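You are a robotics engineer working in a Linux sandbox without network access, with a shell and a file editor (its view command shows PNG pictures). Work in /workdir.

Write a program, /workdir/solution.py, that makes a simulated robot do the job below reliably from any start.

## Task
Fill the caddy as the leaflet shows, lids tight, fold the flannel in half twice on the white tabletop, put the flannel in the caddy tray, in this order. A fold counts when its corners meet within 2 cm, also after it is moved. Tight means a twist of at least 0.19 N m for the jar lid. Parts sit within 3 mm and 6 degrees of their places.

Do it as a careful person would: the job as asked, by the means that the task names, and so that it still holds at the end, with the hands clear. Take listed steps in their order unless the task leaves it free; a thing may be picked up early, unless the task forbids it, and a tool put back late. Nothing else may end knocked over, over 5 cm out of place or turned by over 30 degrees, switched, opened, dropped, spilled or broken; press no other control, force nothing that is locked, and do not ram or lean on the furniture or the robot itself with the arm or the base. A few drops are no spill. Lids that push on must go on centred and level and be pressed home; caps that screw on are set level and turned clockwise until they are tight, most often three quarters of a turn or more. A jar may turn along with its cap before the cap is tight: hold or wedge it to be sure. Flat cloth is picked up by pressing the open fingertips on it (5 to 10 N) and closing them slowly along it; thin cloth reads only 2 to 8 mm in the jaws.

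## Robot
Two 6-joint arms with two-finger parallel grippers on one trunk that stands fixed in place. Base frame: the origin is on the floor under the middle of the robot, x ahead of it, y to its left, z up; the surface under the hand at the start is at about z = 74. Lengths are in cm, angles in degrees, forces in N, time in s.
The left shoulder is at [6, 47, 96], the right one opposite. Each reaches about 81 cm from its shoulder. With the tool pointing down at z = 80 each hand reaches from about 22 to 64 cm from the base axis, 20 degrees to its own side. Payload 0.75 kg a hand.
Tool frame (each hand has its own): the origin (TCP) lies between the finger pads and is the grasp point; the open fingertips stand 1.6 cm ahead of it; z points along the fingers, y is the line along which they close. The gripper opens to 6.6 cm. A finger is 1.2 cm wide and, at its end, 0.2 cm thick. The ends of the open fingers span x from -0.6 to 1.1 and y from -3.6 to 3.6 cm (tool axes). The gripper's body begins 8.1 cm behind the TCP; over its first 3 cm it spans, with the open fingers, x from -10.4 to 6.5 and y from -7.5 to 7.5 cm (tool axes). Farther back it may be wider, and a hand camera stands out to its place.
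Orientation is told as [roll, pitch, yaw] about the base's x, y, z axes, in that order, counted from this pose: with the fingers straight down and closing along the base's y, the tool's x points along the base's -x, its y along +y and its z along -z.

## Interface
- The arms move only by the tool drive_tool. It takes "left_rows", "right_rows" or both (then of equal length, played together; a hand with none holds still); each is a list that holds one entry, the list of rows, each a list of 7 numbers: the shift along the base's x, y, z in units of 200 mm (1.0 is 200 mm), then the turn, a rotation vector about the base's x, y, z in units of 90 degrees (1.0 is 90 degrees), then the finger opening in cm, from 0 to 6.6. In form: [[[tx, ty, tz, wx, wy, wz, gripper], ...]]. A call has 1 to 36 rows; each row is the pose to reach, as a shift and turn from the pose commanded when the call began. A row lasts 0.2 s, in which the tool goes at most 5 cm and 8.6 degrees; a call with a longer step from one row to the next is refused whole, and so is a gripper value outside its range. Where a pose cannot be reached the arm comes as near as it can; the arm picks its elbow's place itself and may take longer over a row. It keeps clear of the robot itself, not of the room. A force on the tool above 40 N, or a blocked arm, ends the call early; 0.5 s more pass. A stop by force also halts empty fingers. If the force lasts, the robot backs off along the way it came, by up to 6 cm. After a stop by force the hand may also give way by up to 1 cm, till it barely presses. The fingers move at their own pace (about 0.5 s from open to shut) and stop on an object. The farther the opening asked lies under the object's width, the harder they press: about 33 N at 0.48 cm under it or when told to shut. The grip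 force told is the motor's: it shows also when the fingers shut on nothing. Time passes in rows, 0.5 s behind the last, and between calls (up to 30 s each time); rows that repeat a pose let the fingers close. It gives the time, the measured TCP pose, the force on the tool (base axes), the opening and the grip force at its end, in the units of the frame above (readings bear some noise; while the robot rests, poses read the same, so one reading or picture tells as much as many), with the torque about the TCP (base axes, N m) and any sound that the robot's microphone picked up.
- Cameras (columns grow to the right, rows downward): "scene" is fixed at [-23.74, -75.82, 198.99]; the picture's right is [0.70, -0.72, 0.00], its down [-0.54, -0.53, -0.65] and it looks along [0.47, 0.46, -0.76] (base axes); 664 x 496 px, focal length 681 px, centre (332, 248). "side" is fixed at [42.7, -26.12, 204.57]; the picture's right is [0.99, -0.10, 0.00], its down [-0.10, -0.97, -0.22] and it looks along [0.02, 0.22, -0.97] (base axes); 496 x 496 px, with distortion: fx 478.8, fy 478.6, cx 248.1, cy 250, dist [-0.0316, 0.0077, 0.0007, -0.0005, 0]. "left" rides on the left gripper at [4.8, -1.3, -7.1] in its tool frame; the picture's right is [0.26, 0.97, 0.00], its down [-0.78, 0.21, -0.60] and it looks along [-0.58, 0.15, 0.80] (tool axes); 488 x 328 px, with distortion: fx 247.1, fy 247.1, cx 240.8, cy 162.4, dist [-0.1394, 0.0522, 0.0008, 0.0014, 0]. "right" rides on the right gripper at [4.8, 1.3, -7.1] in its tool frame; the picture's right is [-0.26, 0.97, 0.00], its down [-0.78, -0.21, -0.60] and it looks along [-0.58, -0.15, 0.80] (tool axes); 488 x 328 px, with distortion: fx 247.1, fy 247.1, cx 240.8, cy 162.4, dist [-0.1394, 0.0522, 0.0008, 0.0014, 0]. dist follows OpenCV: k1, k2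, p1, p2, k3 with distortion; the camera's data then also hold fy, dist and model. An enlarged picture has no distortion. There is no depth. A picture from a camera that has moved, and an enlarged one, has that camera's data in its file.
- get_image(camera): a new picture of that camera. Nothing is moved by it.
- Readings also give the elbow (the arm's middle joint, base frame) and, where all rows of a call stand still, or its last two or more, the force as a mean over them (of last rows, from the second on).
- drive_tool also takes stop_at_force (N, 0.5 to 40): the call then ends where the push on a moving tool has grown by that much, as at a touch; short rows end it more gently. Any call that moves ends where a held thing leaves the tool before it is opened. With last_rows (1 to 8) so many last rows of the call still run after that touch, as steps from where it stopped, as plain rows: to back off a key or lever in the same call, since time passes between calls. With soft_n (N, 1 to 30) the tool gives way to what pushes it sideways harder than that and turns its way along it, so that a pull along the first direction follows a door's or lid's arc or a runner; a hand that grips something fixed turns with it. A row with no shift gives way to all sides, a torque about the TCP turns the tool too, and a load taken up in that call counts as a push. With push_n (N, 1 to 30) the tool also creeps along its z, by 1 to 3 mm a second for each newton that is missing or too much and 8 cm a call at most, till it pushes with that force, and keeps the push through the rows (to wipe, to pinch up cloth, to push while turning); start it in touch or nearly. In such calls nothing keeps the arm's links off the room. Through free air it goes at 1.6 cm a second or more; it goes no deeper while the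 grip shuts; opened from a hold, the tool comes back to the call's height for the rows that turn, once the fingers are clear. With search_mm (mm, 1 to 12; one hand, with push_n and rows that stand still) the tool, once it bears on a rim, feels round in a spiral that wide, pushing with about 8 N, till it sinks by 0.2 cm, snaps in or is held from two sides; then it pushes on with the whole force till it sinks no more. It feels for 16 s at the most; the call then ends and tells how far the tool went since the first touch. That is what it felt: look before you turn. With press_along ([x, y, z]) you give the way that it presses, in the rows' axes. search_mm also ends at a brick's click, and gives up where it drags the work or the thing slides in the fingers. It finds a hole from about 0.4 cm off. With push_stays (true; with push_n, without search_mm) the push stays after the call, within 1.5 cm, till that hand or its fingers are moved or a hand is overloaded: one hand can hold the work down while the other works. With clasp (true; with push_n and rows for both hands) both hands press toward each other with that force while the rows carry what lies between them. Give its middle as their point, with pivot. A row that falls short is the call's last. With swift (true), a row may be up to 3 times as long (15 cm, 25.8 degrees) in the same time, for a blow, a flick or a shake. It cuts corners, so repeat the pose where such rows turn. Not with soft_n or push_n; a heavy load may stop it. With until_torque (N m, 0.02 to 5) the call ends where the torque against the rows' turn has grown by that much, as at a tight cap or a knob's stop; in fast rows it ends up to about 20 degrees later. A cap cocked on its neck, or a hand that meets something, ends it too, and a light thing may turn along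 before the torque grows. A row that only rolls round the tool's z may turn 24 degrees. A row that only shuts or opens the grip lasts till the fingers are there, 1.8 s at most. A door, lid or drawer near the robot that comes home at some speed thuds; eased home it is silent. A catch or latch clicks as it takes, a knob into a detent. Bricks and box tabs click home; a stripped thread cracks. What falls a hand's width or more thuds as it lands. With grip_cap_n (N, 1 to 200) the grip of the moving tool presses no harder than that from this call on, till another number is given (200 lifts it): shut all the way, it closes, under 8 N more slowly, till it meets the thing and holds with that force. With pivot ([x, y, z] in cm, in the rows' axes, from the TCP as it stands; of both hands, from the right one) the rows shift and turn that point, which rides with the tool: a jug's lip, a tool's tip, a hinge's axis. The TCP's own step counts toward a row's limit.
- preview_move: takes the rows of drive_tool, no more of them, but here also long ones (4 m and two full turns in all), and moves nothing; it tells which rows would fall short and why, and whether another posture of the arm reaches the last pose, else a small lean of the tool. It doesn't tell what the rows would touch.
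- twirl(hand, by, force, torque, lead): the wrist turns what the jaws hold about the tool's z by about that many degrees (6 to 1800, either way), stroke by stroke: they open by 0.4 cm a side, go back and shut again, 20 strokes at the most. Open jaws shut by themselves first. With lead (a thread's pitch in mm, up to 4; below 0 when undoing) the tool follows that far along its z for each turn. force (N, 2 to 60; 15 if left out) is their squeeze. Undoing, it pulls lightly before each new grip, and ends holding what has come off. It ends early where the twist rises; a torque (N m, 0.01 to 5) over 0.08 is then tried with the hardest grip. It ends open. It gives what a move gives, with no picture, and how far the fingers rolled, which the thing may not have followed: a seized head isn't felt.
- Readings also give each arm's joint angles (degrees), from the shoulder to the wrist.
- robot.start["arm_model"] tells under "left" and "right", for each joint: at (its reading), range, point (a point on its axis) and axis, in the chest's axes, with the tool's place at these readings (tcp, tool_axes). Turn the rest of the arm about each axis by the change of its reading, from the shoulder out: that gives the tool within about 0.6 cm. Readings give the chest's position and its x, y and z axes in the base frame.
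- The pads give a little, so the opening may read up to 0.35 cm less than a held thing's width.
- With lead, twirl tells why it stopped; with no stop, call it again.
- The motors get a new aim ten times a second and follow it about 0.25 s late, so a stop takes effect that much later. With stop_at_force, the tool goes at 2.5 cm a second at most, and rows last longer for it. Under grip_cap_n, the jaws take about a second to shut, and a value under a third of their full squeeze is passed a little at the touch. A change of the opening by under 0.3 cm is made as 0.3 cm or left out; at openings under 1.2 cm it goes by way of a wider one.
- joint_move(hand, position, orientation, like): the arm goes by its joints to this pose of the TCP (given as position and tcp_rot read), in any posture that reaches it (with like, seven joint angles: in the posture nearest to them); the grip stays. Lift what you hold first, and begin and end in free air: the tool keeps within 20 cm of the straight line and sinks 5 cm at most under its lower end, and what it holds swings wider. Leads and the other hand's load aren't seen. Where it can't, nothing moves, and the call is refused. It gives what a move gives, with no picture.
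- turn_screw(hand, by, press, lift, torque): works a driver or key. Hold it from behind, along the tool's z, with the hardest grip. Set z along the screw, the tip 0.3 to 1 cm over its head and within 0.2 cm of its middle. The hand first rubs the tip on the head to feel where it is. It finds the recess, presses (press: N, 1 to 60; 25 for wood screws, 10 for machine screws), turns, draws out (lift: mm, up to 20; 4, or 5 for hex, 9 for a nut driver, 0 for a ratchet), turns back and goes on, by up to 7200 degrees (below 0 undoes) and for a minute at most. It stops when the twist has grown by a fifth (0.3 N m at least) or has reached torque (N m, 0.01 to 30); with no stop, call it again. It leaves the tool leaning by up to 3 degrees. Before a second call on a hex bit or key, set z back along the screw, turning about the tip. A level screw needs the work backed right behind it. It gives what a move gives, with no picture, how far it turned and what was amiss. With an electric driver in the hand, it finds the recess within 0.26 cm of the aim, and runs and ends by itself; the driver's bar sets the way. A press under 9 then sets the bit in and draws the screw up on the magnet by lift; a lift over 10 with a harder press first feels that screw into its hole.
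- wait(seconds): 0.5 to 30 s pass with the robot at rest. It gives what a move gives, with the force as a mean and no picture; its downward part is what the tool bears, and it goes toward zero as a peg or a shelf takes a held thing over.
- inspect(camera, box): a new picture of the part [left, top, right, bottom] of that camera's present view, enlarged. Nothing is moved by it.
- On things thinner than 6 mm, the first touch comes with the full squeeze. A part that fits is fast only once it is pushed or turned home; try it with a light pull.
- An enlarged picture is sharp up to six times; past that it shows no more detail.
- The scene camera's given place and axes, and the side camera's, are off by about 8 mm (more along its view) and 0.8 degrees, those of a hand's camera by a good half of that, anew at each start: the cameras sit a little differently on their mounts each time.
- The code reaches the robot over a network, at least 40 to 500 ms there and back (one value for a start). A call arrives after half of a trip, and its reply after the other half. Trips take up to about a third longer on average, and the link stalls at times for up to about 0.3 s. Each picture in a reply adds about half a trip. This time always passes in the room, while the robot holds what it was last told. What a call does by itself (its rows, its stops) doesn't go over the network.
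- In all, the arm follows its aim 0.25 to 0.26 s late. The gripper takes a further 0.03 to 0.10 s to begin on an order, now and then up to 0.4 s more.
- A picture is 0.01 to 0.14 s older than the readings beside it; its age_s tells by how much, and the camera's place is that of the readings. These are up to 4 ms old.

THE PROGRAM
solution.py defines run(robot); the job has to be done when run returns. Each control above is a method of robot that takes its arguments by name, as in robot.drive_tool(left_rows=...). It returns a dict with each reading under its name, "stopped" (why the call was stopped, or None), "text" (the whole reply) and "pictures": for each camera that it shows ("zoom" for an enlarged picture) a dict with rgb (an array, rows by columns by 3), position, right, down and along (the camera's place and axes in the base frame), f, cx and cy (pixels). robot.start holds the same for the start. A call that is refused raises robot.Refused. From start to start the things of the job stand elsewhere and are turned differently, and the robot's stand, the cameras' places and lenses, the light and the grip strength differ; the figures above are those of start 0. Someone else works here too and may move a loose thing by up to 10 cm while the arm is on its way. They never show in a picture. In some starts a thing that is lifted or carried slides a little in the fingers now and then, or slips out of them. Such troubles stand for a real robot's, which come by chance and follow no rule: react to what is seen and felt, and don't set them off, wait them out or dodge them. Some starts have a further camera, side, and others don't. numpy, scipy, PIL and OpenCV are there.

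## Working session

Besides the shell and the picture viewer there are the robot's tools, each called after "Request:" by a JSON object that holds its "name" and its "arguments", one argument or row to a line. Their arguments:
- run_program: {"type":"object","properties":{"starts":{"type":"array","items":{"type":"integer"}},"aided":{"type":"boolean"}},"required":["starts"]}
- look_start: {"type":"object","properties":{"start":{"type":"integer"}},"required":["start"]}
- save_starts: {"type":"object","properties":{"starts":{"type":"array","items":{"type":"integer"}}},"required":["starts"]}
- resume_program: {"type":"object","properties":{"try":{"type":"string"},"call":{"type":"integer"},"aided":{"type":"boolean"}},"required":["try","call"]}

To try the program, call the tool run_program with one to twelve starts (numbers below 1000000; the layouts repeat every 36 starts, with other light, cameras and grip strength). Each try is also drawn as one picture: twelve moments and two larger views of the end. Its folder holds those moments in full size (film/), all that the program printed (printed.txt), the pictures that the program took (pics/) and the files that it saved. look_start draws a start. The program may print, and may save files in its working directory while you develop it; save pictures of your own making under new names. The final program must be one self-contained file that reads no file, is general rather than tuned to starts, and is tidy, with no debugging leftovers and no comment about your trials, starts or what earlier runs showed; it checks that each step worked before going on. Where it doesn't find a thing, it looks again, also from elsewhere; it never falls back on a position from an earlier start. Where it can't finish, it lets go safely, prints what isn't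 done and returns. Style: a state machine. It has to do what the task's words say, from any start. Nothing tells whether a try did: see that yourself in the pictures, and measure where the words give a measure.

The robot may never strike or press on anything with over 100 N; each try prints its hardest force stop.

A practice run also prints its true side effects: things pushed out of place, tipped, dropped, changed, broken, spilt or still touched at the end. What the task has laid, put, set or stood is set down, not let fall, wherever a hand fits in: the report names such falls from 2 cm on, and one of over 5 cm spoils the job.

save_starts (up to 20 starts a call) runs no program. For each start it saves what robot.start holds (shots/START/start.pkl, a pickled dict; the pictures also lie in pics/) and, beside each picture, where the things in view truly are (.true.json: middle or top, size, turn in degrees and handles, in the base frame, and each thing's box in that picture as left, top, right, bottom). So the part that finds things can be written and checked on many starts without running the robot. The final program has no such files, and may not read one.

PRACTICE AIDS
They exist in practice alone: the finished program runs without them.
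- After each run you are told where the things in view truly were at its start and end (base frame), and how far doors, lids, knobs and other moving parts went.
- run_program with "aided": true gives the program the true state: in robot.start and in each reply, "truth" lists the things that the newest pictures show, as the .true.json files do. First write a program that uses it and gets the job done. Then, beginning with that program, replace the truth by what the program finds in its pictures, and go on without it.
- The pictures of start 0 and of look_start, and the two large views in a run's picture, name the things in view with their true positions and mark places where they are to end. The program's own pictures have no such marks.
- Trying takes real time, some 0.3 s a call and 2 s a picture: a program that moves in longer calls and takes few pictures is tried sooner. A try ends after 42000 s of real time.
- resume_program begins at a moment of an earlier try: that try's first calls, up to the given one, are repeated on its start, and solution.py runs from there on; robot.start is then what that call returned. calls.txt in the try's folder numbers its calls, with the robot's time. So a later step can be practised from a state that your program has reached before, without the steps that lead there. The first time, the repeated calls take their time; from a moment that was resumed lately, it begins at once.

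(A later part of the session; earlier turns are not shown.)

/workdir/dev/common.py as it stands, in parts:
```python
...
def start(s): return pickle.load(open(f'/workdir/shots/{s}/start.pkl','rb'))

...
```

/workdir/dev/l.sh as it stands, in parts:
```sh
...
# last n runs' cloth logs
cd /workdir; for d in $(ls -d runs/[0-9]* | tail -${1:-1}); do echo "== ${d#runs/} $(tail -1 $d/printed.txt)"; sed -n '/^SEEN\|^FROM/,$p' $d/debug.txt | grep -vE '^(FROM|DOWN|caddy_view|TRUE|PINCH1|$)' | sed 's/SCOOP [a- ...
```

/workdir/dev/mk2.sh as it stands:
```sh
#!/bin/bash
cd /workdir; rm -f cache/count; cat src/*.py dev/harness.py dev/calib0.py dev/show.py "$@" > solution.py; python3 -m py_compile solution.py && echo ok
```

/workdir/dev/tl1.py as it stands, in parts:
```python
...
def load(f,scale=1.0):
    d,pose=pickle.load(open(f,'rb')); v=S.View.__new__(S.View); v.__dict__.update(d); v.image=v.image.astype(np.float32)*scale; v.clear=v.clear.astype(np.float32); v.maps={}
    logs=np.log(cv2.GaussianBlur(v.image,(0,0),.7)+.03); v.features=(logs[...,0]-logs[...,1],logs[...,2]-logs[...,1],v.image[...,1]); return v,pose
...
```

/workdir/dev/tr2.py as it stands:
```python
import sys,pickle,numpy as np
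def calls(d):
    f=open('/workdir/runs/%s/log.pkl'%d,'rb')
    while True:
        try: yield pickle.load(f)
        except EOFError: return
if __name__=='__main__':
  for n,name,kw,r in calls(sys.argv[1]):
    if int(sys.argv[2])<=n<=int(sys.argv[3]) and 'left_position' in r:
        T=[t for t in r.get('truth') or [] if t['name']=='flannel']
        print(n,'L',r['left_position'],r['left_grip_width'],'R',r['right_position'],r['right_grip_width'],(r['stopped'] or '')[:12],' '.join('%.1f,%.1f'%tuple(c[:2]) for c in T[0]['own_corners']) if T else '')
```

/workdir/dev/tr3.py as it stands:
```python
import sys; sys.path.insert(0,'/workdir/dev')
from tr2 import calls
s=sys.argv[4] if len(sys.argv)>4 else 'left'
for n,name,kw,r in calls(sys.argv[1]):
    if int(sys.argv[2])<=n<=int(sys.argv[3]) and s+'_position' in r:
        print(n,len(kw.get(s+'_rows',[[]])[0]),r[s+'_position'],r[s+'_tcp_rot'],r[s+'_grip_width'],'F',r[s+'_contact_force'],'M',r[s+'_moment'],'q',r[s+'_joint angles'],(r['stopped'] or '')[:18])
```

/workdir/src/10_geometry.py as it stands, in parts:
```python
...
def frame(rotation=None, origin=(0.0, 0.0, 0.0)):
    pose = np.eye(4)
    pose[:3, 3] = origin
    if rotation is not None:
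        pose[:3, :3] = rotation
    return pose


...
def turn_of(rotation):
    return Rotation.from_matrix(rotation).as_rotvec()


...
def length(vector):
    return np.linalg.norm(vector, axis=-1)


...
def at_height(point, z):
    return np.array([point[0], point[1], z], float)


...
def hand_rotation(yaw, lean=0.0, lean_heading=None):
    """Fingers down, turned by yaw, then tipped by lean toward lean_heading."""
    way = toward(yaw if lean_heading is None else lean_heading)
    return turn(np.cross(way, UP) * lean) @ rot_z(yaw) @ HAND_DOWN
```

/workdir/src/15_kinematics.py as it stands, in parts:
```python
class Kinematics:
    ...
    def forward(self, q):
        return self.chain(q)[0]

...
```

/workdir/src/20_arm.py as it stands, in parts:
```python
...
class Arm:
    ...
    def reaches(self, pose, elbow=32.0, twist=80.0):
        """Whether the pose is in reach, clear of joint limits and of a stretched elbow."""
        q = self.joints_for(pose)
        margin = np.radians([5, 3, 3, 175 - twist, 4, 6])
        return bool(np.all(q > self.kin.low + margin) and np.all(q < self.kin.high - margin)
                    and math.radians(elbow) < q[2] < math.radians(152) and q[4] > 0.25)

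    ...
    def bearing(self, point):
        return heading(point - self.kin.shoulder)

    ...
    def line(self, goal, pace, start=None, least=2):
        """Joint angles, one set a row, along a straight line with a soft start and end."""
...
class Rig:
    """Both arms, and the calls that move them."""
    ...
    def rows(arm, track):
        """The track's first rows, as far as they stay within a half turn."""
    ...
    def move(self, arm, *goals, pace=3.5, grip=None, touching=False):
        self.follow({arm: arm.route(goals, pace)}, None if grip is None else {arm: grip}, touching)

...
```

Request:
{"name": "run_program", "arguments": {
  "starts": [3613,3604,3605,3611,3612,3614],
  "aided": true
}}

```text
start 3613: the program ran to its end; ended at 553 s after 346 calls; force stops 2, the hardest at 40 N; side effects: soak jar is still touched; picture: runs/125_start3613/film.png
truly, at the start (base frame, cm): caddy middle [45.5, -25.8, 75.5], turned 95.0 degrees; soaking jar middle [28.3, 6.7, 76.8], turned 172.0 degrees; ring sieve middle [31.4, 43.4, 76.3], turned -8.0 degrees; silver wash bottle middle [33.2, 36.8, 78.5], turned 70.0 degrees; eye loupe middle [44.3, 30.1, 76.2], turned -42.0 degrees; ring brush middle [30.8, 31.2, 78.5], turned -62.0 degrees; jar lid middle [32.1, 51.1, 74.7], turned -140.0 degrees; bottle cap middle [47.9, 37.6, 75.0], turned -164.0 degrees; flannel middle [50.6, 4.7, 74.2], its own corners [[34.6, 17.9, 74.1], [37.1, -10.8, 74.3], [65.8, -8.6, 75.6], [64.3, 20.2, 74.1]], 96% lying open; white tabletop top [56.2, 7.5, 74.0], turned -90.0 degrees; caddy tray top [40.9, -26.1, 74.8], turned 95.0 degrees
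truly, at the end (base frame, cm): caddy middle [45.4, -25.8, 75.5], turned 94.0 degrees; soaking jar middle [28.1, -50.5, 98.1], turned -17.0 degrees; ring sieve middle [28.2, -50.5, 98.1], turned 169.0 degrees; silver wash bottle middle [33.2, 36.8, 78.5], turned 70.0 degrees; eye loupe middle [44.3, 30.1, 76.2], turned -42.0 degrees; ring brush middle [30.8, 31.2, 78.5], turned -62.0 degrees; jar lid middle [26.8, 7.9, 74.7], turned 32.0 degrees; bottle cap middle [47.9, 37.6, 75.0], turned -164.0 degrees; flannel middle [50.6, 4.7, 74.2], its own corners [[34.6, 17.9, 74.1], [37.1, -10.8, 74.3], [65.8, -8.6, 75.6], [64.3, 20.2, 74.1]], 96% lying open; white tabletop top [56.2, 7.5, 74.0], turned -90.0 degrees; caddy tray top [40.9, -26.1, 74.8], turned 94.0 degrees; supply carton middle [80.5, 47.0, 79.0], turned -87.0 degrees
secure: the sieve does not sit right
secure: the sieve does not sit right
seat: stopped in row 4 (right hand): the force on the tool passed its limit at 40 N (the readings are from after the stop); the commanded pose is now the measured one
seat: stopped in row 20 (right hand): the force on the tool passed its limit at 40 N (the readings are from after the stop); the commanded pose is now the measured one
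seat: the lid is not where it was
seat: the lid is not where it was
not done: seat the lid, seat the bottle, seat the cap, seat the loupe, seat the brush, fold the flannel once, fold it again, put it in the tray

start 3604: the program ran to its end; ended at 1079 s after 537 calls; force stops 0; side effects: none; picture: runs/125_start3604/film.png
truly, at the start (base frame, cm): caddy middle [45.1, -30.3, 75.5], turned -108.0 degrees; soaking jar middle [50.6, 52.4, 76.8], turned 92.0 degrees; ring sieve middle [41.0, 31.6, 76.3], turned 24.0 degrees; silver wash bottle middle [32.1, -8.8, 78.5], turned 175.0 degrees; eye loupe middle [27.9, 37.3, 76.2], turned 118.0 degrees; ring brush middle [34.3, 33.1, 78.5], turned -107.0 degrees; jar lid middle [57.5, 27.4, 74.7], turned -25.0 degrees; bottle cap middle [47.5, 21.1, 75.0], turned -12.0 degrees; flannel middle [48.2, 4.5, 74.2], its own corners [[31.9, 17.2, 74.1], [34.9, -11.2, 74.3], [64.5, -8.3, 74.1], [61.6, 20.2, 74.1]], 96% lying open; white tabletop top [56.2, 7.5, 74.0], turned -90.0 degrees; caddy tray top [49.5, -31.7, 74.8], turned -108.0 degrees
truly, at the end (base frame, cm): caddy middle [45.1, -30.2, 75.5], turned -108.0 degrees; soaking jar middle [37.5, -21.0, 77.6], turned -171.0 degrees; ring sieve middle [37.5, -21.0, 77.5], turned 148.0 degrees; silver wash bottle middle [33.5, -27.2, 79.3], turned 156.0 degrees; eye loupe middle [31.4, -33.6, 77.0], turned 52.0 degrees; ring brush middle [37.3, -31.8, 79.3], turned -142.0 degrees; jar lid middle [37.5, -21.0, 80.0], turned 38.0 degrees; bottle cap middle [33.5, -27.2, 83.4], turned 128.0 degrees; flannel middle [49.5, -31.8, 75.3], its own corners [[41.4, -36.9, 74.9], [40.9, -36.2, 75.6], [40.9, -36.3, 75.3], [40.7, -36.5, 74.9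]], 26% lying open; white tabletop top [56.2, 7.5, 74.0], turned -90.0 degrees; caddy tray top [49.5, -31.6, 74.8], turned -108.0 degrees
done

start 3605: the program ran to its end; ended at 876 s after 518 calls; force stops 0; side effects: none; picture: runs/125_start3605/film.png
truly, at the start (base frame, cm): caddy middle [42.6, -23.0, 75.5], turned -103.0 degrees; soaking jar middle [37.6, 34.5, 76.8], turned 132.0 degrees; ring sieve middle [23.0, 14.5, 76.3], turned -157.0 degrees; silver wash bottle middle [47.4, 30.4, 78.5], turned -160.0 degrees; eye loupe middle [32.1, 26.0, 76.2], turned 107.0 degrees; ring brush middle [21.6, 41.1, 78.5], turned -73.0 degrees; jar lid middle [52.7, 47.9, 74.7], turned 97.0 degrees; bottle cap middle [38.5, 45.5, 75.0], turned -8.0 degrees; flannel middle [43.2, 9.5, 74.2], its own corners [[26.9, 22.2, 74.1], [29.9, -6.2, 74.3], [59.5, -3.3, 74.1], [56.6, 25.2, 74.1]], 96% lying open; white tabletop top [51.2, 12.5, 74.0], turned -90.0 degrees; caddy tray top [47.0, -24.0, 74.8], turned -103.0 degrees; leaflet middle [71.5, -2.9, 87.3], turned -89.0 degrees
truly, at the end (base frame, cm): caddy middle [42.6, -23.0, 75.5], turned -103.0 degrees; soaking jar middle [34.2, -14.5, 77.6], turned -89.0 degrees; ring sieve middle [34.1, -14.4, 77.5], turned 91.0 degrees; silver wash bottle middle [30.7, -21.0, 79.3], turned 136.0 degrees; eye loupe middle [29.2, -27.4, 77.0], turned 23.0 degrees; ring brush middle [21.6, 41.1, 78.5], turned -73.0 degrees; jar lid middle [34.2, -14.5, 80.0], turned -83.0 degrees; bottle cap middle [30.7, -21.0, 83.4], turned 114.0 degrees; flannel middle [43.2, 9.5, 74.2], its own corners [[26.9, 22.2, 74.1], [29.9, -6.2, 74.3], [59.5, -3.3, 74.1], [56.6, 25.2, 74.1]], 96% lying open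; white tabletop top [51.2, 12.5, 74.0], turned -90.0 degrees; caddy tray top [47.0, -24.0, 74.8], turned -103.0 degrees
hand_over: a hand is out of reach
hand_over: the brush is not where it was
hand_over: the brush is not where it was
hand_over: a hand is out of reach
not done: seat the brush, fold the flannel once, fold it again, put it in the tray

start 3611: the program ran to its end; ended at 904 s after 538 calls; force stops 0; side effects: none; picture: runs/125_start3611/film.png
truly, at the start (base frame, cm): caddy middle [45.2, -30.5, 75.5], turned -87.0 degrees; soaking jar middle [55.4, 41.5, 76.8], turned -93.0 degrees; ring sieve middle [34.4, 20.8, 76.3], turned 146.0 degrees; silver wash bottle middle [38.6, 35.2, 78.5], turned -60.0 degrees; eye loupe middle [32.5, 51.1, 76.2], turned 25.0 degrees; ring brush middle [47.5, 41.3, 78.5], turned -117.0 degrees; jar lid middle [51.6, 24.7, 74.7], turned -174.0 degrees; bottle cap middle [28.9, 0.1, 75.0], turned -159.0 degrees; flannel middle [48.2, 4.5, 74.2], its own corners [[31.9, 17.2, 74.1], [34.9, -11.2, 74.3], [64.5, -8.3, 74.1], [61.6, 20.2, 74.1]], 96% lying open; white tabletop top [56.2, 7.5, 74.0], turned -90.0 degrees; caddy tray top [49.8, -30.3, 74.8], turned -87.0 degrees; leaflet middle [75.6, -8.0, 87.3], turned -93.0 degrees
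truly, at the end (base frame, cm): caddy middle [45.2, -30.5, 75.5], turned -87.0 degrees; soaking jar middle [34.8, -24.7, 77.6], turned 125.0 degrees; ring sieve middle [34.7, -24.6, 77.5], turned -93.0 degrees; silver wash bottle middle [33.3, -32.0, 79.3], turned -144.0 degrees; eye loupe middle [33.6, -38.6, 77.0], turned -86.0 degrees; ring brush middle [38.4, -34.9, 79.3], turned -148.0 degrees; jar lid middle [34.8, -24.7, 80.0], turned 165.0 degrees; bottle cap middle [33.3, -32.0, 83.4], turned 165.0 degrees; flannel middle [49.4, -30.5, 75.2], its own corners [[42.4, -37.5, 74.9], [43.1, -37.6, 75.7], [43.6, -38.0, 75.2], [42.4, -38.1, 75.0]], 26% lying open; white tabletop top [56.2, 7.5, 74.0], turned -90.0 degrees; caddy tray top [49.8, -30.3, 74.8], turned -87.0 degrees
done

start 3612: the program ran to its end; ended at 1083 s after 570 calls; force stops 0; side effects: none; picture: runs/125_start3612/film.png
truly, at the start (base frame, cm): caddy middle [37.1, -28.0, 75.5], turned 7.0 degrees; soaking jar middle [27.3, 5.3, 76.8], turned -96.0 degrees; ring sieve middle [58.7, 26.4, 76.3], turned 12.0 degrees; silver wash bottle middle [48.8, 34.1, 78.5], turned 157.0 degrees; eye loupe middle [31.9, 25.8, 76.2], turned 19.0 degrees; ring brush middle [27.4, 39.6, 78.5], turned -72.0 degrees; jar lid middle [36.8, 52.5, 74.7], turned -125.0 degrees; bottle cap middle [39.8, 37.3, 75.0], turned -48.0 degrees; flannel middle [48.2, 4.5, 74.2], its own corners [[31.9, 17.2, 74.1], [34.9, -11.2, 74.3], [64.5, -8.3, 74.1], [61.6, 20.2, 74.1]], 96% lying open; white tabletop top [56.2, 7.5, 74.0], turned -90.0 degrees; caddy tray top [36.5, -23.5, 74.8], turned 7.0 degrees
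truly, at the end (base frame, cm): caddy middle [37.1, -28.0, 75.5], turned 7.0 degrees; soaking jar middle [31.9, -38.7, 77.6], turned 99.0 degrees; ring sieve middle [31.8, -38.8, 77.5], turned 174.0 degrees; silver wash bottle middle [39.4, -39.8, 79.3], turned 49.0 degrees; eye loupe middle [46.0, -39.0, 77.0], turned 43.0 degrees; ring brush middle [42.0, -34.4, 79.3], turned 102.0 degrees; jar lid middle [31.9, -38.7, 80.0], turned -79.0 degrees; bottle cap middle [39.4, -39.8, 83.4], turned 66.0 degrees; flannel middle [36.8, -23.3, 75.2], its own corners [[44.7, -28.7, 74.9], [44.6, -29.4, 75.7], [44.6, -29.1, 75.2], [45.1, -28.5, 75.0]], 26% lying open; white tabletop top [56.2, 7.5, 74.0], turned -90.0 degrees; caddy tray top [36.5, -23.5, 74.8], turned 7.0 degrees
stow: the fingertip does not slide on the table
done

start 3614: the program ran to its end; ended at 298 s after 152 calls; force stops 0; side effects: none; picture: runs/125_start3614/film.png
truly, at the start (base frame, cm): caddy middle [39.5, -23.8, 75.5], turned 174.0 degrees; soaking jar middle [23.0, 31.6, 76.8], turned 161.0 degrees; ring sieve middle [39.6, 33.9, 76.3], turned -44.0 degrees; silver wash bottle middle [34.7, 41.0, 78.5], turned -141.0 degrees; eye loupe middle [46.8, 48.8, 76.2], turned -111.0 degrees; ring brush middle [41.1, 44.5, 78.5], turned -77.0 degrees; jar lid middle [26.5, 46.4, 74.7], turned 137.0 degrees; bottle cap middle [22.4, 11.1, 75.0], turned -45.0 degrees; flannel middle [41.9, 11.6, 74.2], its own corners [[25.8, 24.5, 74.1], [28.5, -3.8, 74.3], [58.0, -1.4, 74.1], [55.5, 27.1, 74.1]], 97% lying open; white tabletop top [51.2, 12.5, 74.0], turned -90.0 degrees; caddy tray top [39.0, -28.4, 74.8], turned 174.0 degrees; leaflet middle [71.5, 4.2,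 87.3], turned -88.0 degrees
truly, at the end (base frame, cm): caddy middle [39.5, -23.8, 75.5], turned 174.0 degrees; soaking jar middle [23.0, 31.6, 76.8], turned 161.0 degrees; ring sieve middle [39.6, 33.9, 76.3], turned -44.0 degrees; silver wash bottle middle [34.7, 41.0, 78.5], turned -141.0 degrees; eye loupe middle [46.8, 48.8, 76.2], turned -111.0 degrees; ring brush middle [41.1, 44.5, 78.5], turned -77.0 degrees; jar lid middle [26.5, 46.4, 74.7], turned 137.0 degrees; bottle cap middle [22.4, 11.1, 75.0], turned -45.0 degrees; flannel middle [41.9, 11.6, 74.2], its own corners [[25.8, 24.5, 74.1], [28.5, -3.8, 74.3], [58.0, -1.4, 74.1], [55.5, 27.1, 74.1]], 97% lying open; white tabletop top [51.2, 12.5, 74.0], turned -90.0 degrees; caddy tray top [39.0, -28.4, 74.8], turned 174.0 degrees
hand_over: a hand is out of reach
hand_over: a hand is out of reach
hand_over: a hand is out of reach
hand_over: a hand is out of reach
not done: seat the jar, seat the sieve, seat the lid, seat the bottle, seat the cap, seat the loupe, seat the brush, fold the flannel once, fold it again, put it in the tray
```

```bash
cd /workdir; for s in 3614 3605; do echo "== $s"; grep -E "TROUBLE|pick|gripped" runs/125_start$s/debug.txt | tail -9 | tr -s ' ' | cut -c1-220; done; echo; grep -vE "^(calib|survey)" runs/125_start3613/debug.txt | tr -s ' ' | sed -n '12,60p' | cut -c1-190
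```

```text
== 3614
pick left jar [ 1.49 0. -2.58 -1.99] fit [-0.09 -0.04 -0.22] 0.77 144
TROUBLE 57 hand_over a hand is out of reach [(array([22.32, 31.78, 80.08]), 6.6), (array([ 27.68, -50.05, 101.93]), 6.6)]
pick left jar [ 1.53 0. -2.58 -1.99] fit [-0.14 0.09 -0.21] 0.74 136
TROUBLE 96 hand_over a hand is out of reach [(array([22.25, 31.74, 80.13]), 6.6), (array([ 27.74, -50.07, 101.91]), 6.6)]
pick left jar [ 1.5 0. -2.58 -1.99] fit [-0.08 -0.05 -0.23] 0.76 141
TROUBLE 121 hand_over a hand is out of reach [(array([22.35, 31.7 , 79.96]), 6.6), (array([ 27.78, -50.01, 101.93]), 6.6)]
pick left jar [ 1.51 0. -2.58 -1.99] fit [-0.1 -0.03 -0.23] 0.76 142
TROUBLE 146 hand_over a hand is out of reach [(array([22.34, 31.8 , 80.15]), 6.6), (array([ 27.82, -50.03, 101.96]), 6.6)]
== 3605
gripped 3.88 0.16 [-0. 0.03 -0.14]
pick left brush [ 1.09 0.21 -2.99 -1.42] fit [0. 0.05 0.03] 0.43 37
TROUBLE 405 hand_over a hand is out of reach [(array([21.78, 41.01, 79.92]), 3.19), (array([ 27.9 , -49.75, 101.9 ]), 6.61)]
pick left brush [ 1.09 0.21 -2.99 -1.42] fit [-0.07 0.02 -0.06] 0.31 27
TROUBLE 440 hand_over the brush is not where it was [(array([21.6 , 40.71, 87.08]), 6.61), (array([ 27.71, -49.88, 102.17]), 6.61)]
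pick left brush [ 1.09 0.21 -2.99 -1.42] fit [-0.08 0.02 -0.03] 0.35 30
TROUBLE 475 hand_over the brush is not where it was [(array([21.78, 40.52, 86.82]), 6.61), (array([ 27.78, -50.03, 101.76]), 6.61)]
pick left brush [ 1.09 0.21 -2.99 -1.42] fit [-0.1 -0.02 -0.08] 0.44 37
TROUBLE 512 hand_over a hand is out of reach [(array([21.6 , 41.09, 80.1 ]), 3.19), (array([ 27.65, -50.16, 102.05]), 6.61)]

seated jar [-0.06 -0.02 0.1 ] [0.27 0.81] [0.07 0.05 0.04 0.55 0.56] 0.84 143
TRUE soaking jar [ -6.32 -10.08 3.6 ] [56.0, -31.4, 77.6] 0 [74.8, 80.4]
pick left sieve [ 1.76 0. 0.12 -1.42] fit [-0.06 0.05 0.21] 0.95 59
gripped 1.25 0.06 [ 0.1 0.1 -0.01]
hold sieve 1.25 [-0.07 0.02 0.02 -0. 0.46] [0.08 0.04 0.11 0.59 1.07] 1.0 43
hold sieve 1.25 [-0. 0. -0.01 0.04 -0.08] [0.08 0.04 0.11 0.59 1.07] 0.84 36
set_down 0.19 [-0.4 0.8 17.3]
pick right sieve [-0.03 0. 1.42 1.61] fit [-0.02 -0.05 0.22] 0.95 61
gripped 1.25 0.05 [-0.05 -0.16 -0.48]
hold sieve 1.25 [ 0. -0.06 -0.01 0.19 0.15] [0.08 0.04 0.11 0.6 1.08] 0.95 39
hold sieve 1.25 [ 0.03 0.01 -0.03 -0.04 -0.3 ] [0.08 0.04 0.11 0.61 1.09] 0.93 38
caddy_view 0.93 89 [ 45.08 -25.72 94.03] [0.06 0.02 0.26]
hold sieve 1.25 [-0.04 -0. -0.13 -0.06 1.14] [0.09 0.04 0.12 0.61 1.16] 0.93 37
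low [ 0.05 -0.04 -0.03 -0.02 0. 0.01] [0.02 0.05 0.06 0.29 0.3 0.21] 0.98 52
enter sieve 0.09 -0.42 [-0.27 -0.13 3.98] [-12. -3.7 1.3]
down 0.36 [ 0.01 -0.02 0.36] [1.2 0.2 3.1]
low [ 0.03 -0.03 -0.03 0.01 -0. 0.02] [0.02 0.05 0.05 0.26 0.3 0.18] 0.63 48
seated sieve [0.05 0.02 0.04] [0.03 0.3 ] [0.25 0.22 0.36 1.87 1.91] 0.11 1

TROUBLE 126 secure the sieve does not sit right [(array([ 30.25, 41.95, 102.53]), 2.93), (array([ 55.69, -31.48, 84.2 ]), 1.48)]
TRUE ring sieve [ -6.14 -10.4 7.5 ] [56.2, -31.2, 81.5] 1 [79.1, 83.9]
low [ 0.01 -0.05 -0. 0.13 -0.02 0.07] [0.02 0.04 0.04 0.21 0.3 0.19] 0.62 55
seated sieve [-0.16 -0.13 -0.19] [ 0.6 -0.51] [0.23 0.24 0.35 1.9 1.89] 0.2 2

TROUBLE 134 secure the sieve does not sit right [(array([ 30.24, 41.95, 102.55]), 2.93), (array([ 55.25, -31.64, 83.69]), 1.56)]
TRUE ring sieve [-6.3 -9.88 6.9 ] [55.7, -31.4, 80.9] 1 [78.6, 83.3]
low [ 0.06 -0.04 -0.01 0.13 -0.01 0.05] [0.02 0.04 0.04 0.21 0.3 0.17] 0.6 56
seated sieve [-0.02 -0.1 -0.1 ] [0.47 0.14] [0.15 0.2 0.34 1.85 1.79] 0.5 5
TRUE ring sieve [ -6.32 -10.08 7.1 ] [55.9, -31.4, 81.1] 0 [78.7, 83.4]
pick left lid [ 1.29 0.21 0.94 -2.47] fit [-0.07 0.08 0.06] 0.9 72
gripped 5.47 0.03 [ 0.02 -0.03 0.05]
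hold lid 5.47 [ 0.02 0.09 -0.09 -0.01 0.62] [0.02 0.02 0.05 0.59 1.09] 1.0 55
hold lid 5.47 [ 0.16 0. 0.38 -0.07 0.56] [0.02 0.02 0.06 0.59 1.15] 0.92 54
set_down 0.24 [-0.8 4.4 13.7]
pick right lid [0.25 0. 0.12 1.61] fit [0.06 0.48 0.15] 0.37 24

TROUBLE 180 seat stopped in row 4 (right hand): the force on the tool passed its limit at 40 N (the readings are from after the stop); the commanded pose is now the measured one [(array([ 47
TRUE jar lid [26.96 17.06 0.7 ] [26.5, -0.1, 74.7] 0 [74.0, 75.5]
pick left lid [ 1.29 0.21 -2.47 -2.5 ] fit [0.12 0.05 0.16] 0.9 72
gripped 5.47 0.08 [ 0. -0. -0.33]
hold lid 5.47 [-0.11 0.09 -0.01 0.14 0.29] [0.02 0.02 0.05 0.59 1.04] 0.98 53
hold lid 5.47 [ 0. 0.01 -0.01 0.19 0.01] [0.02 0.02 0.05 0.59 1.05] 0.98 53
set_down 0.24 [ 5.9 -8.6 6.2]

TROUBLE 232 seat stopped in row 20 (right hand): the force on the tool passed its limit at 40 N (the readings are from after the stop); the commanded pose is now the measured one [(array([ 4
TRUE jar lid [22.16 17.3 0.7 ] [26.6, -4.9, 74.7] 0 [74.0, 75.5]
pick left lid [ 1.29 0.21 -2.51 -2.47] fit [0.05 0.07 0.18] 0.82 66
gripped 5.47 0.05 [-0.05 0.12 -0.21]
hold lid 5.47 [-0.07 0.09 -0.05 0.16 0.28] [0.02 0.02 0.05 0.58 1.07] 0.98 53
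```

```bash
cd /workdir && for d in 3604 3611 3612; do echo == $d; sed -n '/^SEEN/,$p' runs/125_start$d/debug.txt | grep -vE '^(FROM|DOWN|caddy_view|TRUE|PINCH1|$)' | sed 's/SCOOP [a-z]* [-0-9.]* [-0-9.]*//g; s/DOWN.*//; s/  */ /g; s/\[ /[/g; s/\[(array.*//' | tr '\n' '~' | sed 's/~ |/ |/g; s/~~*/\n/g' | grep -v "^DRAG\|SEEN [0-9]* [01]" | cut -c1-400; done
```

```text
== 3604
F2SLID left [-1.4 1.3 -2.6] [0.08 0.05 -0.02]
 | grip 0.26 Q -0.2 0.5 | ramp 0.26 Q -0.2 1.2SLID right [3.1 10.6 -7.4] [0.01 -0.16 -0.02]
 | clamp 0.23 Q-tip -2.4 -2.8 2.0 d 0.0 -0.2 0.2 | back E 51.4 -3.3 | seen err -0.3 0.3 yaw 6 | laid Q-tip 0.4 -2.0 2.6 Emoved 1.6 1.6 | end SPREAD 1.64 Q-E -0.6 -0.8 0.8 Emoved 2.8 0.8
SEEN 504 2 [45.3 3. 15.9] [15.2 14.6 14.8 14.4] [1. 0.7 0.8 1. ] true spread 1.64 x [-0.4 -0.4 0.4 0.4] y [-0.2 -0.4 0.1 0.4]
SLID right [-5.2 -9.2 4.5] [0.13 -0.02 -0.02]
 | scoop 0.44 pushed -0.6 -0.1 0.6 0.7 | hang 10.2 true 8.9 10.2 10.8 11.3caddy_view 0.97 67 [44.84 -29.82 -107.91] [0.84 0.18 0.76]
TRAY [-1. 0.] (-1, 10, 0) | tray SPREAD 1.11 along 7.0 7.1 7.4 7.5 side 6.7 6.7 6.8 6.0 z 1.6
SEEN 535 2 [49.4 -31.3 -106.2] [14.2 14.4 14.9 14.5] [1. 1. 1. 0.9] true spread 1.11 x [-0.2 -0.1 0.3 0.1] y [-0.1 -0.1 0.5 -0.3]
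== 3611
F2SLID left [-3.1 2.5 4.5] [-0.13 0. -0.1 ]
 | grip 0.26 Q -0.1 0.4 | ramp 0.26 Q -0.2 1.4SLID right [1.9 10.5 -7.2] [-0.05 -0.12 0.04]
 | clamp 0.23 Q-tip -2.9 -2.5 2.0 d 0.0 -0.3 0.1 | back E 50.5 -4.9 | seen err 0.3 0.6 yaw 3 | laid Q-tip -0.1 -2.2 2.5 Emoved 1.5 0.9 | end SPREAD 1.27 Q-E -0.5 0.8 0.5 Emoved 2.3 0.2
SEEN 496 2 [44.5 2. 10.9] [15.4 13.9 14.7 14.8] [1. 0.6 0.4 0.9] true spread 1.27 x [-0.3 -0. 0.2 0.1] y [0.3 0.6 -0.6 -0.3]
SLID right [-7.3 -10.2 5.7] [0.5 -0.41 0.04]
 | scoop 0.38 pushed -0.5 -0.3 -0.1 -0.3 | hang 10.2 true 9.7 10.4 11.1 11.0caddy_view 0.4 21 [43.71 -30.92 -88.84] [0.74 1.14 1.78]
TRAY [-1. -0.] (-1, 10, 0) | tray SPREAD 1.33 along 6.9 7.3 7.3 6.7 side 7.2 6.7 7.9 7.8 z 1.7
SEEN 536 2 [50. -29.8 -87.6] [14.8 14.8 15.3 14.5] [1. 1. 1. 1.] true spread 1.33 x [-0.2 0.2 0.3 -0.3] y [0.2 0.7 -0.5 -0.5]
== 3612
F2SLID left [3.3 -0.8 -5.4] [-0.11 -0.15 -0.01]
 | grip 0.25 Q -0.2 0.5 | ramp 0.25 Q -0.2 1.4SLID right [3.2 10.6 -7. ] [0.02 -0.17 -0.06]
 | clamp 0.23 Q-tip -2.8 -2.5 2.4 d 0.1 -0.2 0.1 | back E 49.0 -2.2 | seen err -0.1 0.1 yaw 5 | laid Q-tip 0.2 -1.8 3.0 Emoved 1.0 0.7 | end SPREAD 1.35 Q-E -0.6 -0.5 0.5 Emoved 2.7 -0.2
SEEN 514 2 [43.1 2.8 11.5] [15.1 14.2 14.5 14.4] [1. 0.6 0.4 0.9] true spread 1.35 x [-0.5 -0.2 0.4 0.3] y [-0.4 0. 0.1 0.3]
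SLID right [-7.4 -8.4 6.3] [1.45 -1.05 0.02]
TROUBLE 528 stow the fingertip does not slide on the table 
SEEN 539 2 [43.1 2.7 11.9] [15. 14.3 15. 14.4] [1. 1. 1. 1.] true spread 1.30 x [-0.5 -0.2 0.5 0.2] y [-0.4 0. 0.1 0.3]
SLID right [-5.3 -8.9 5. ] [0.89 -0.35 0.04]
 | scoop 0.39 pushed 0.0 0.3 1.0 0.7 | hang 9.8 true 9.1 9.9 10.8 10.7caddy_view 0.94 75 [37.26 -27.68 7.39] [0.07 0.16 0.52]
TRAY [-1. 0.] (-1, 10, 0) | tray SPREAD 1.24 along 7.2 7.3 7.8 7.4 side 7.0 6.7 6.1 6.3 z 1.7
SEEN 568 2 [36.7 -22.9 9.5] [14.8 14.7 15.1 14.5] [1. 1. 1. 1.] true spread 1.24 x [-0.2 -0.2 0.4 -0. ] y [-0.4 -0.1 0.4 0.2]
```

```bash
cd /workdir && python3 dev/tr3.py 125_start3613 112 136 right | cut -c1-170; python3 - <<'E'
import pickle
for r,ns in (('125_start3614',(56,57)),('125_start3605',(405,))):
    f=open('/workdir/runs/%s/log.pkl'%r,'rb')
    try:
        while True:
            k,name,kw,e=pickle.load(f)
            if k in ns: print(r,k,name,[l for l in e['text'].split('\n') if 'reach' in l or 'left_joint' in l or 'left_tcp' in l or 'left_pos' in l])
    except EOFError: pass
E
cat src/37_parts.py
```

```text
113 2 [56.04, -31.15, 85.79] [-1.8, 2.2, 96.1] 1.25 F [1.4, 0.8, 2.9] M [-0.15, 0.22, -0.02] q [18.6, 39.4, 0.0, 69.3, -2.8, 70.0, -76.7] 
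114 3 [56.04, -31.22, 85.25] [-1.7, 2.4, 96.4] 1.25 F [0.0, 0.2, 4.0] M [0.02, 0.26, -0.03] q [18.6, 39.8, 0.0, 69.8, -3.0, 69.3, -76.9] 
115 3 [55.89, -31.32, 85.0] [-1.6, 2.6, 96.5] 1.25 F [15.7, 6.0, -2.5] M [-0.02, 0.25, -0.03] q [18.6, 39.8, 0.0, 70.3, -3.2, 68.9, -76.9] 
116 3 [56.11, -31.22, 85.42] [-2.1, 2.4, 96.1] 1.25 F [13.1, 5.2, -3.6] M [-0.17, 0.2, 0.04] q [18.6, 39.5, 0.0, 69.9, -3.0, 69.0, -76.6] 
117 3 [55.85, -31.29, 85.18] [-1.6, 2.5, 96.1] 1.25 F [14.7, 5.5, -2.4] M [-0.05, 0.24, -0.05] q [18.5, 39.5, 0.0, 70.5, -3.0, 69.0, -76.6] 
118 3 [56.12, -31.2, 85.57] [-2.1, 2.4, 96.2] 1.25 F [10.3, 2.9, -3.5] M [-0.01, 0.24, 0.0] q [18.5, 39.5, 0.0, 69.8, -3.0, 69.3, -76.7] 
119 3 [55.99, -31.22, 85.36] [-2.0, 2.3, 96.3] 1.25 F [12.3, 4.3, 0.0] M [-0.02, 0.2, -0.03] q [18.5, 39.4, 0.0, 70.2, -3.0, 68.9, -76.8] 
120 6 [55.75, -31.42, 83.72] [-1.2, 2.4, 96.4] 1.25 F [-12.0, -3.7, 1.3] M [0.12, -0.14, -0.03] q [18.4, 40.7, 0.0, 71.2, -2.9, 67.5, -77.0] 
121 8 [55.96, -31.28, 80.1] [-1.8, 2.3, 96.4] 1.25 F [1.2, 0.2, 3.1] M [0.0, 0.24, -0.03] q [18.5, 43.9, 0.0, 72.7, -3.0, 62.2, -76.6] 
122 4 [55.99, -31.24, 80.08] [-1.9, 2.3, 96.6] 1.41 F [5.0, 1.4, 8.4] M [-0.25, 0.2, -0.05] q [18.5, 43.9, 0.0, 72.8, -3.0, 61.9, -76.8] 
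123 4 [55.92, -31.24, 83.21] [-1.6, 2.3, 96.7] 1.44 F [0.9, 1.6, -6.7] M [0.03, -0.21, 0.0] q [18.5, 41.2, 0.0, 71.4, -2.9, 66.4, -77.1] 
124 2 [56.0, -31.25, 83.66] [-1.6, 2.4, 96.6] 1.44 F [1.8, -0.4, -7.0] M [0.15, -0.23, -0.01] q [18.5, 41.0, 0.0, 70.7, -2.9, 67.3, -77.1] 
125 2 [56.21, -31.12, 84.06] [-2.3, 2.4, 96.3] 1.48 F [9.5, 3.5, -4.6] M [-0.08, -0.1, 0.03] q [18.6, 40.7, 0.0, 70.4, -3.1, 67.1, -76.6] 
130 2 [56.22, -31.11, 84.21] [-2.4, 2.3, 96.3] 1.48 F [9.5, 2.9, -3.2] M [-0.07, 0.02, -0.02] q [18.6, 40.5, 0.0, 70.5, -3.0, 67.1, -76.6] 
131 4 [56.28, -31.11, 88.38] [-2.5, 2.4, 96.1] 1.52 F [2.7, -0.2, -6.6] M [0.12, -0.19, 0.01] q [18.6, 37.8, 0.0, 67.2, -3.0, 73.2, -76.8] 
132 2 [55.95, -31.18, 84.06] [-2.0, 2.3, 96.3] 1.52 F [1.5, 1.1, 4.3] M [-0.15, 0.21, 0.02] q [18.6, 40.4, 0.0, 71.1, -3.0, 67.1, -76.6] 
133 2 [55.83, -31.25, 83.52] [-1.8, 2.4, 96.3] 1.56 F [-1.1, 0.1, 0.1] M [-0.03, -0.14, 0.05] q [18.6, 40.7, 0.0, 71.6, -3.0, 66.5, -76.7] 
125_start3614 56 drive_tool ['left_position: [22.72, 31.09, 82.42]', 'left_tcp_rot: [2.3, -1.8, -144.8]', 'left_joint angles: [41.6, -3.1, 0.0, 145.9, 3.9, 35.5, -106.4]']
125_start3614 57 drive_tool ['left_position: [22.73, 31.19, 80.21]', 'left_tcp_rot: [2.3, -1.3, -145.0]', 'left_joint angles: [41.8, 1.6, 0.0, 147.2, 3.6, 29.3, -106.3]', "left hand out of reach, approached as far as the arm can: row 3 (row 3: the arm would meet the robot's body; short by 0.4 cm and 0.0 degrees)"]
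125_start3605 405 drive_tool ['left_position: [21.73, 41.29, 79.83]', 'left_tcp_rot: [-1.8, -11.4, -172.0]', 'left_joint angles: [16.3, 1.0, 0.0, 151.1, 4.8, 39.2, -159.9]', "left hand out of reach, approached as far as the arm can: row 2 (row 2: the arm would meet the robot's body; short by 0.6 cm and 0.0 degrees)"]
# ---------------------------------------------------------------- the loose parts

class Part:
    """A round part, described from the middle of its foot upward.

    Each entry of the profile is a radius, a height and the material of the
    surface up to the next entry (None where its look varies). The fingertips
    hold it at the height hold, where the jaws read width.
    """

    def __init__(self, name, colour, hold, width, *profile):
        self.name, self.colour, self.hold, self.width = name, colour, hold, width
        self.radii, self.heights = np.array([entry[:2] for entry in profile], float).T
        self.heights += 1e-3 * np.arange(len(profile))
        self.materials = np.array([entry[2] or "?" for entry in profile[:-1]] + [""])
        self.radius, self.top = self.radii.max(), self.heights.max()
        levels = np.linspace(0, len(profile) - 1, 4 * len(profile) - 3)
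        rings = {(round(np.interp(k, range(len(profile)), self.radii), 1),
                  round(2 * np.interp(k, range(len(profile)), self.heights)) / 2) for k in levels}
        self.skin = np.vstack([with_height(circle(round(5 * r) + 4) * r, min(z, self.top)) for r, z in sorted(rings)])
        self.outline = np.vstack([with_height(circle(10) * 1.06 * r, z)
                                  for r, z in zip(self.radii, self.heights) if r > 0.5])

    def first_hit(self, eye, points):
        """For rays from the eye: where they meet the part (1 is at the point), and what material."""
        rise, way = np.diff(self.heights), (points - eye)[:, None]
        slope = np.diff(self.radii) / rise
        r0, r1 = self.radii[:-1] + slope * (eye[2] - self.heights[:-1]), slope * way[..., 2]
        a, b = (way[..., :2] ** 2).sum(-1) - r1 ** 2, way[..., :2] @ eye[:2] - r0 * r1
        square = b * b - a * (eye[:2] @ eye[:2] - r0 ** 2)
        far = (np.multiply.outer([-1, 1], np.sqrt(np.maximum(square, 0))) - b) / np.where(a == 0, 1e-9, a)
        share = (eye[2] + far * way[..., 2] - self.heights[:-1]) / rise
        far = np.where((square >= 0) & (share >= 0) & (share <= 1), far, np.inf).min(0)
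        return far.min(1), self.materials[np.where(np.isfinite(far.min(1)), far.argmin(1), -1)]

    def contours(self, eye):
        """Points, with their tangents, on the profile's circles and on the outlines of its walls."""
        points, along = [], []
        for k, (r, z) in enumerate(zip(self.radii, self.heights)):
            if r > 0.2:
                ring = circle(round(16 * r) + 16)
                points.append(with_height(ring * r, z))
                along.append(np.cross(UP, with_height(ring, 0.0)))
            if k and abs(z - self.heights[k - 1]) > 0.4:
                slope = (r - self.radii[k - 1]) / (z - self.heights[k - 1])
                cosine = (r + slope * (eye[2] - z)) / max(length(eye[:2]), 1e-6)
                for side in (-1, 1) if abs(cosine) < 1 else ():
                    out = toward(heading(eye) + side * math.acos(cosine))
                    ends = out * self.radii[k - 1:k + 1, None] + UP * self.heights[k - 1:k + 1, None]
                    line = np.linspace(*ends, round(3 * length(ends[1] - ends[0])) + 3)[1:-1]
                    points.append(line)
                    along.append(np.tile(unit(ends[1] - ends[0]), (len(line), 1)))
        return np.vstack(points), np.vstack(along)

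    def edges(self, view, pose, lowest=0.0):
        """The part's edges, from that height up, that this camera can see."""
        eye = carry(inverse(pose), view.eye)
        points, along = self.contours(eye)
        across, distance = unit(np.cross(along, points - eye)), length(points - eye)
        pixel = across * (distance / view.focal[0])[:, None]
        (inner, outer), further = ([self.first_hit(eye, points + side * step * pixel)[1] for side in (-1, 1)]
                                   for step in (0.2, 1.2))
        keep = (((self.first_hit(eye, points)[0] - 1) * distance > -0.1) & (inner != outer)
                & (inner == further[0]) & (outer == further[1]) & (inner != "?") & (outer != "?")
                & (points[:, 2] >= lowest))
        swap = inner == ""
        return Edges(points[keep], along[keep], np.where(swap[:, None], -across, across)[keep],
                     np.where(swap, outer, inner)[keep], np.where(swap, inner, outer)[keep])


JAR = Part("jar", "shade", 2.8, 5.2,
           (0, 0, "grey"), (2.52, 0, "grey"), (2.6, 0.1, "grey"), (2.6, 4.35, "white"), (2.42, 4.6, "grey"),
           (2.42, 5.6, "white"), (2.17, 5.6, "grey"), (2.17, 0.3, "grey"), (0, 0.3, None))
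SIEVE = Part("sieve", "red", 3.8, 1.36,
             (0, 0, "red"), (1.85, 0, "red"), (1.93, 1.4, "red"), (1.8, 1.47, "red"), (0.3, 0.3, "red"),
             (0.3, 3.45, "red"), (0.68, 3.45, "red"), (0.68, 4.6, "red"), (0.58, 4.7, "red"), (0, 4.7, None))
LID = Part("lid", "deep teal", 0.35, 5.6,
           (0, 0, "teal"), (2.8, 0, "teal"), (2.8, 1.4, "teal"), (2.7, 1.5, "teal"), (0, 1.5, None))
BOTTLE = Part("bottle", "deep blue", 4.6, 3.2,
              (0, 0, "blue"), (1.5, 0, "blue"), (1.6, 0.12, "blue"), (1.6, 2.9, None), (1.6, 5.9, "blue"),
              (1.6, 6.9, "blue"), (1.48, 7.25, "blue"), (1.15, 7.55, "blue"), (0.8, 7.6, "light"),
              (0.8, 8.3, "light"), (0.3, 8.3, "light"), (0.24, 9.0, "light"), (0, 9.0, None))
CAP = Part("cap", "deep yellow", 0.45, 2.2,
           (0, 0, "yellow"), (1.1, 0, "yellow"), (1.1, 1.78, "yellow"), (0.98, 1.9, "yellow"), (0, 1.9, None))
LOUPE = Part("loupe", "black", 3.2, 4.1,
             (0, 0, "slate"), (1.5, 0, "slate"), (1.5, 1.75, None), (1.5, 2.25, "slate"), (1.52, 2.4, "slate"),
             (2.05, 4.3, "slate"), (2.0, 4.4, "slate"), (1.85, 4.4, None), (0, 1.0, None))
BRUSH = Part("brush", "beech", 3.4, 1.6,
             (0, 0, "beech"), (0.7, 0, "beech"), (0.8, 0.15, "beech"), (0.8, 5.4, "beech"), (0.68, 5.85, None),
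             (0.66, 7.15, "black"), (0.82, 9.0, "black"), (0, 9.1, None))
PARTS = (JAR, SIEVE, LID, BOTTLE, CAP, LOUPE, BRUSH)


def colour_blobs(view, part):
    """Pixel positions of patches that have the part's colour and about its size, the largest first."""
    mask = (view.material(part.colour) * view.clear > 0.5).astype(np.uint8)
    mask = cv2.morphologyEx(mask, cv2.MORPH_CLOSE, np.ones((3, 3), np.uint8))
    _, _, stats, middles = cv2.connectedComponentsWithStats(mask)
    places = view.on_level(middles[1:], TABLE_Z + part.top / 2)
    areas = stats[1:, cv2.CC_STAT_AREA] * (length(places - view.eye) / view.focal[0]) ** 2
    whole = part.radius * (2 * part.top + math.pi * part.radius)
    return [places[k] for k in np.argsort(-areas) if 0.02 * whole < areas[k] < 2.5 * whole]


def fit_standing(view, part, place, doubt, height_doubt=0.12):
    """Fit the upright part near a place that is off by up to doubt cm."""
    pose = frame(None, place)
    reach = view.focal[0] * doubt / length(place + part.top / 2 * UP - view.eye)
    if reach > 8:
        middle = place + part.top / 2 * UP
        shift = best_shift(view, pose, part.edges(view, pose), reach)
        pose = shifted(pose, view.on_level(view.project(middle) + shift, middle[2]) - middle)
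    reaches = [r for r in (12, 8, 5) if r < reach / 2] + [4, 3, 2]
    return fit_model([view], part.edges, lambda v: shifted(pose, v), [1.0, 1.0, height_doubt], reaches)


def convinces(fit, part, expected=False):
    """Whether enough of the part's edges were found; shadows easily pass for the white jar's."""
    return fit.support > (0.36 if expected else 0.58 if part is JAR else 0.42) and fit.count >= (60 if part is JAR else 15)


def merit(fit):
    return fit.support * fit.count ** 0.5
```

```bash
cd /workdir && cat src/10_geometry.py | sed -n 40,92p; cat src/15_kinematics.py; grep -l preview dev/*.py
```

```text
    """Pose made of a shift (cm) and a rotation vector (degrees)."""
    return frame(turn(np.radians(step[3:6])), step[:3])


def shifted(pose, by):
    return frame(pose[:3, :3], pose[:3, 3] + by)


def inverse(pose):
    return frame(pose[:3, :3].T, -pose[:3, :3].T @ pose[:3, 3])


def carry(pose, points):
    return np.asarray(points, float) @ pose[:3, :3].T + pose[:3, 3]


def length(vector):
    return np.linalg.norm(vector, axis=-1)


def unit(vector):
    return vector / np.maximum(length(vector), 1e-9)[..., None]


def heading(vector):
    return math.atan2(vector[1], vector[0])


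def toward(angle):
    return np.array([math.cos(angle), math.sin(angle), 0.0])


def at_height(point, z):
    return np.array([point[0], point[1], z], float)


def wrap(angle):
    return (angle + math.pi) % (2 * math.pi) - math.pi


def angle_between(a, b):
    return math.degrees(math.acos(np.clip(np.dot(unit(a), unit(b)), -1, 1)))


def swing(a, b):
    """Rotation vector of the shortest turn from direction a to direction b."""
    return unit(np.cross(a, b)) * math.radians(angle_between(a, b))


def hand_rotation(yaw, lean=0.0, lean_heading=None):
    """Fingers down, turned by yaw, then tipped by lean toward lean_heading."""
    way = toward(yaw if lean_heading is None else lean_heading)
    return turn(np.cross(way, UP) * lean) @ rot_z(yaw) @ HAND_DOWN
class Kinematics:
    """A six-joint arm: waist, shoulder, elbow and a roll-pitch-roll wrist."""

    FLANGE = np.array([[0.0, 0.0, 1.0], [0.0, 1.0, 0.0], [-1.0, 0.0, 0.0]])

    def __init__(self, model, chest):
        points = np.array(model["point"])
        self.shoulder = points[1] + chest
        upper = points[3] - points[1]
        self.upper = length(upper)
        self.bend = math.atan2(length(upper[:2]), upper[2]) - math.radians(model["at"][1])
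        self.fore = length(points[5] - points[3])
        self.hand = length(np.array(model["tcp"]) - points[5])
        limits = np.radians(np.delete(model["range"], 2, axis=0))
        self.low, self.high = limits[:, 0], limits[:, 1]

    def chain(self, q):
        """The tool's pose, the joints' axes and a point on each axis."""
        waist = rot_z(q[0])
        elbow = self.shoulder + waist @ rot_y(q[1] + self.bend)[:, 2] * self.upper
        forearm = waist @ rot_y(q[1] + q[2] - math.pi / 2)
        wrist = elbow + forearm[:, 0] * self.fore
        hand = forearm @ rot_x(q[3]) @ rot_y(q[4])
        pose = frame(hand @ rot_x(q[5]) @ self.FLANGE, wrist + hand[:, 0] * self.hand)
        axes = np.array([UP, waist[:, 1], waist[:, 1], forearm[:, 0], hand[:, 1], hand[:, 0]])
        return pose, axes, np.array([self.shoulder, self.shoulder, elbow, wrist, wrist, wrist])

    def forward(self, q):
        return self.chain(q)[0]

    def backward(self, pose):
        """Elbow-up joint angles; a pose out of reach gives a stretched arm."""
        wrist = pose[:3, 3] - pose[:3, 2] * self.hand - self.shoulder
        span = min(length(wrist), self.upper + self.fore - 1e-6)
        rise = math.atan2(length(wrist[:2]), wrist[2])
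        a, b = self.upper, self.fore
        at_shoulder = math.acos(np.clip((a * a + span * span - b * b) / (2 * a * span), -1, 1))
        at_elbow = math.acos(np.clip((span * span - a * a - b * b) / (2 * a * b), -1, 1))
        q = [heading(wrist), rise - at_shoulder - self.bend, at_elbow + self.bend]
        w = (rot_z(q[0]) @ rot_y(q[1] + q[2] - math.pi / 2)).T @ pose[:3, :3] @ self.FLANGE.T
        return np.array(q + [math.atan2(w[1, 0], -w[2, 0]), math.acos(np.clip(w[0, 0], -1, 1)),
                             math.atan2(w[0, 1], w[0, 2])])

    def torques(self, q, force, point=None):
        """Joint torques (N m) from a force (N) at a point of the hand."""
        pose, axes, pivots = self.chain(q)
        point = pose[:3, 3] if point is None else point
        return (axes * np.cross((point - pivots) / 100, force)).sum(1)
dev/exp76.py
```

```bash
cd /workdir && cat > dev/exp80.py <<'E'
def main(robot):
    import re
    rig=Rig(robot); out=[]
    for arm in rig.arms:
        park=np.array([30.0, 42.0, 102.0] if arm is rig.left else [28.0, -50.0, 102.0])
        rig.move(arm,frame(hand_rotation(arm.bearing(park)),park),pace=4.5)
    rng=np.random.default_rng(int(abs(robot.start['left_position'][0])*100))
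    for arm in rig.arms:
        sign=1 if arm is rig.left else -1
        n=0
        while n<260:
            p=np.array([rng.uniform(19.5,27),sign*rng.uniform(-10,56),0]); yaw=arm.bearing(p)+math.radians(rng.uniform(-150,150)); lean=math.radians(rng.choice([0,0,12,24]))
            poses=[frame(hand_rotation(yaw,lean),at_height(p,z)) for z in np.arange(93,75.5,-1.0)]
            poses=[q for q in poses if arm.reaches(q,20)]
            if len(poses)<12: continue
            n+=1
            path=arm.line(poses[0],9.0)[::3]
            base=arm.kin.forward(arm.q+arm.lag); rows=[]; prev=np.zeros(3)
            allp=[arm.kin.forward(q) for q in path][-14:]+poses
            for q in allp:
                w=turn_of(q[:3,:3]@base[:3,:3].T); a=length(w)
                if a>0 and length(w-prev)>length(w*(1-2*math.pi/a)-prev): w=w*(1-2*math.pi/a)
                prev=w; rows.append([float(v) for v in (*(q[:3,3]-base[:3,3])/20,*np.degrees(w)/90,5.0)])
            try: t=robot.preview_move(**{arm.side+'_rows':[rows]})['text']
            except robot.Refused as e: t='REFUSED '+str(e)
            out.append((arm.side,allp,len(allp)-len(poses),t))
    _pk.dump((out,robot.start['arm_model']),open('prev.pk','wb'))
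E
dev/mk2.sh dev/exp80.py
```

```text
ok
```

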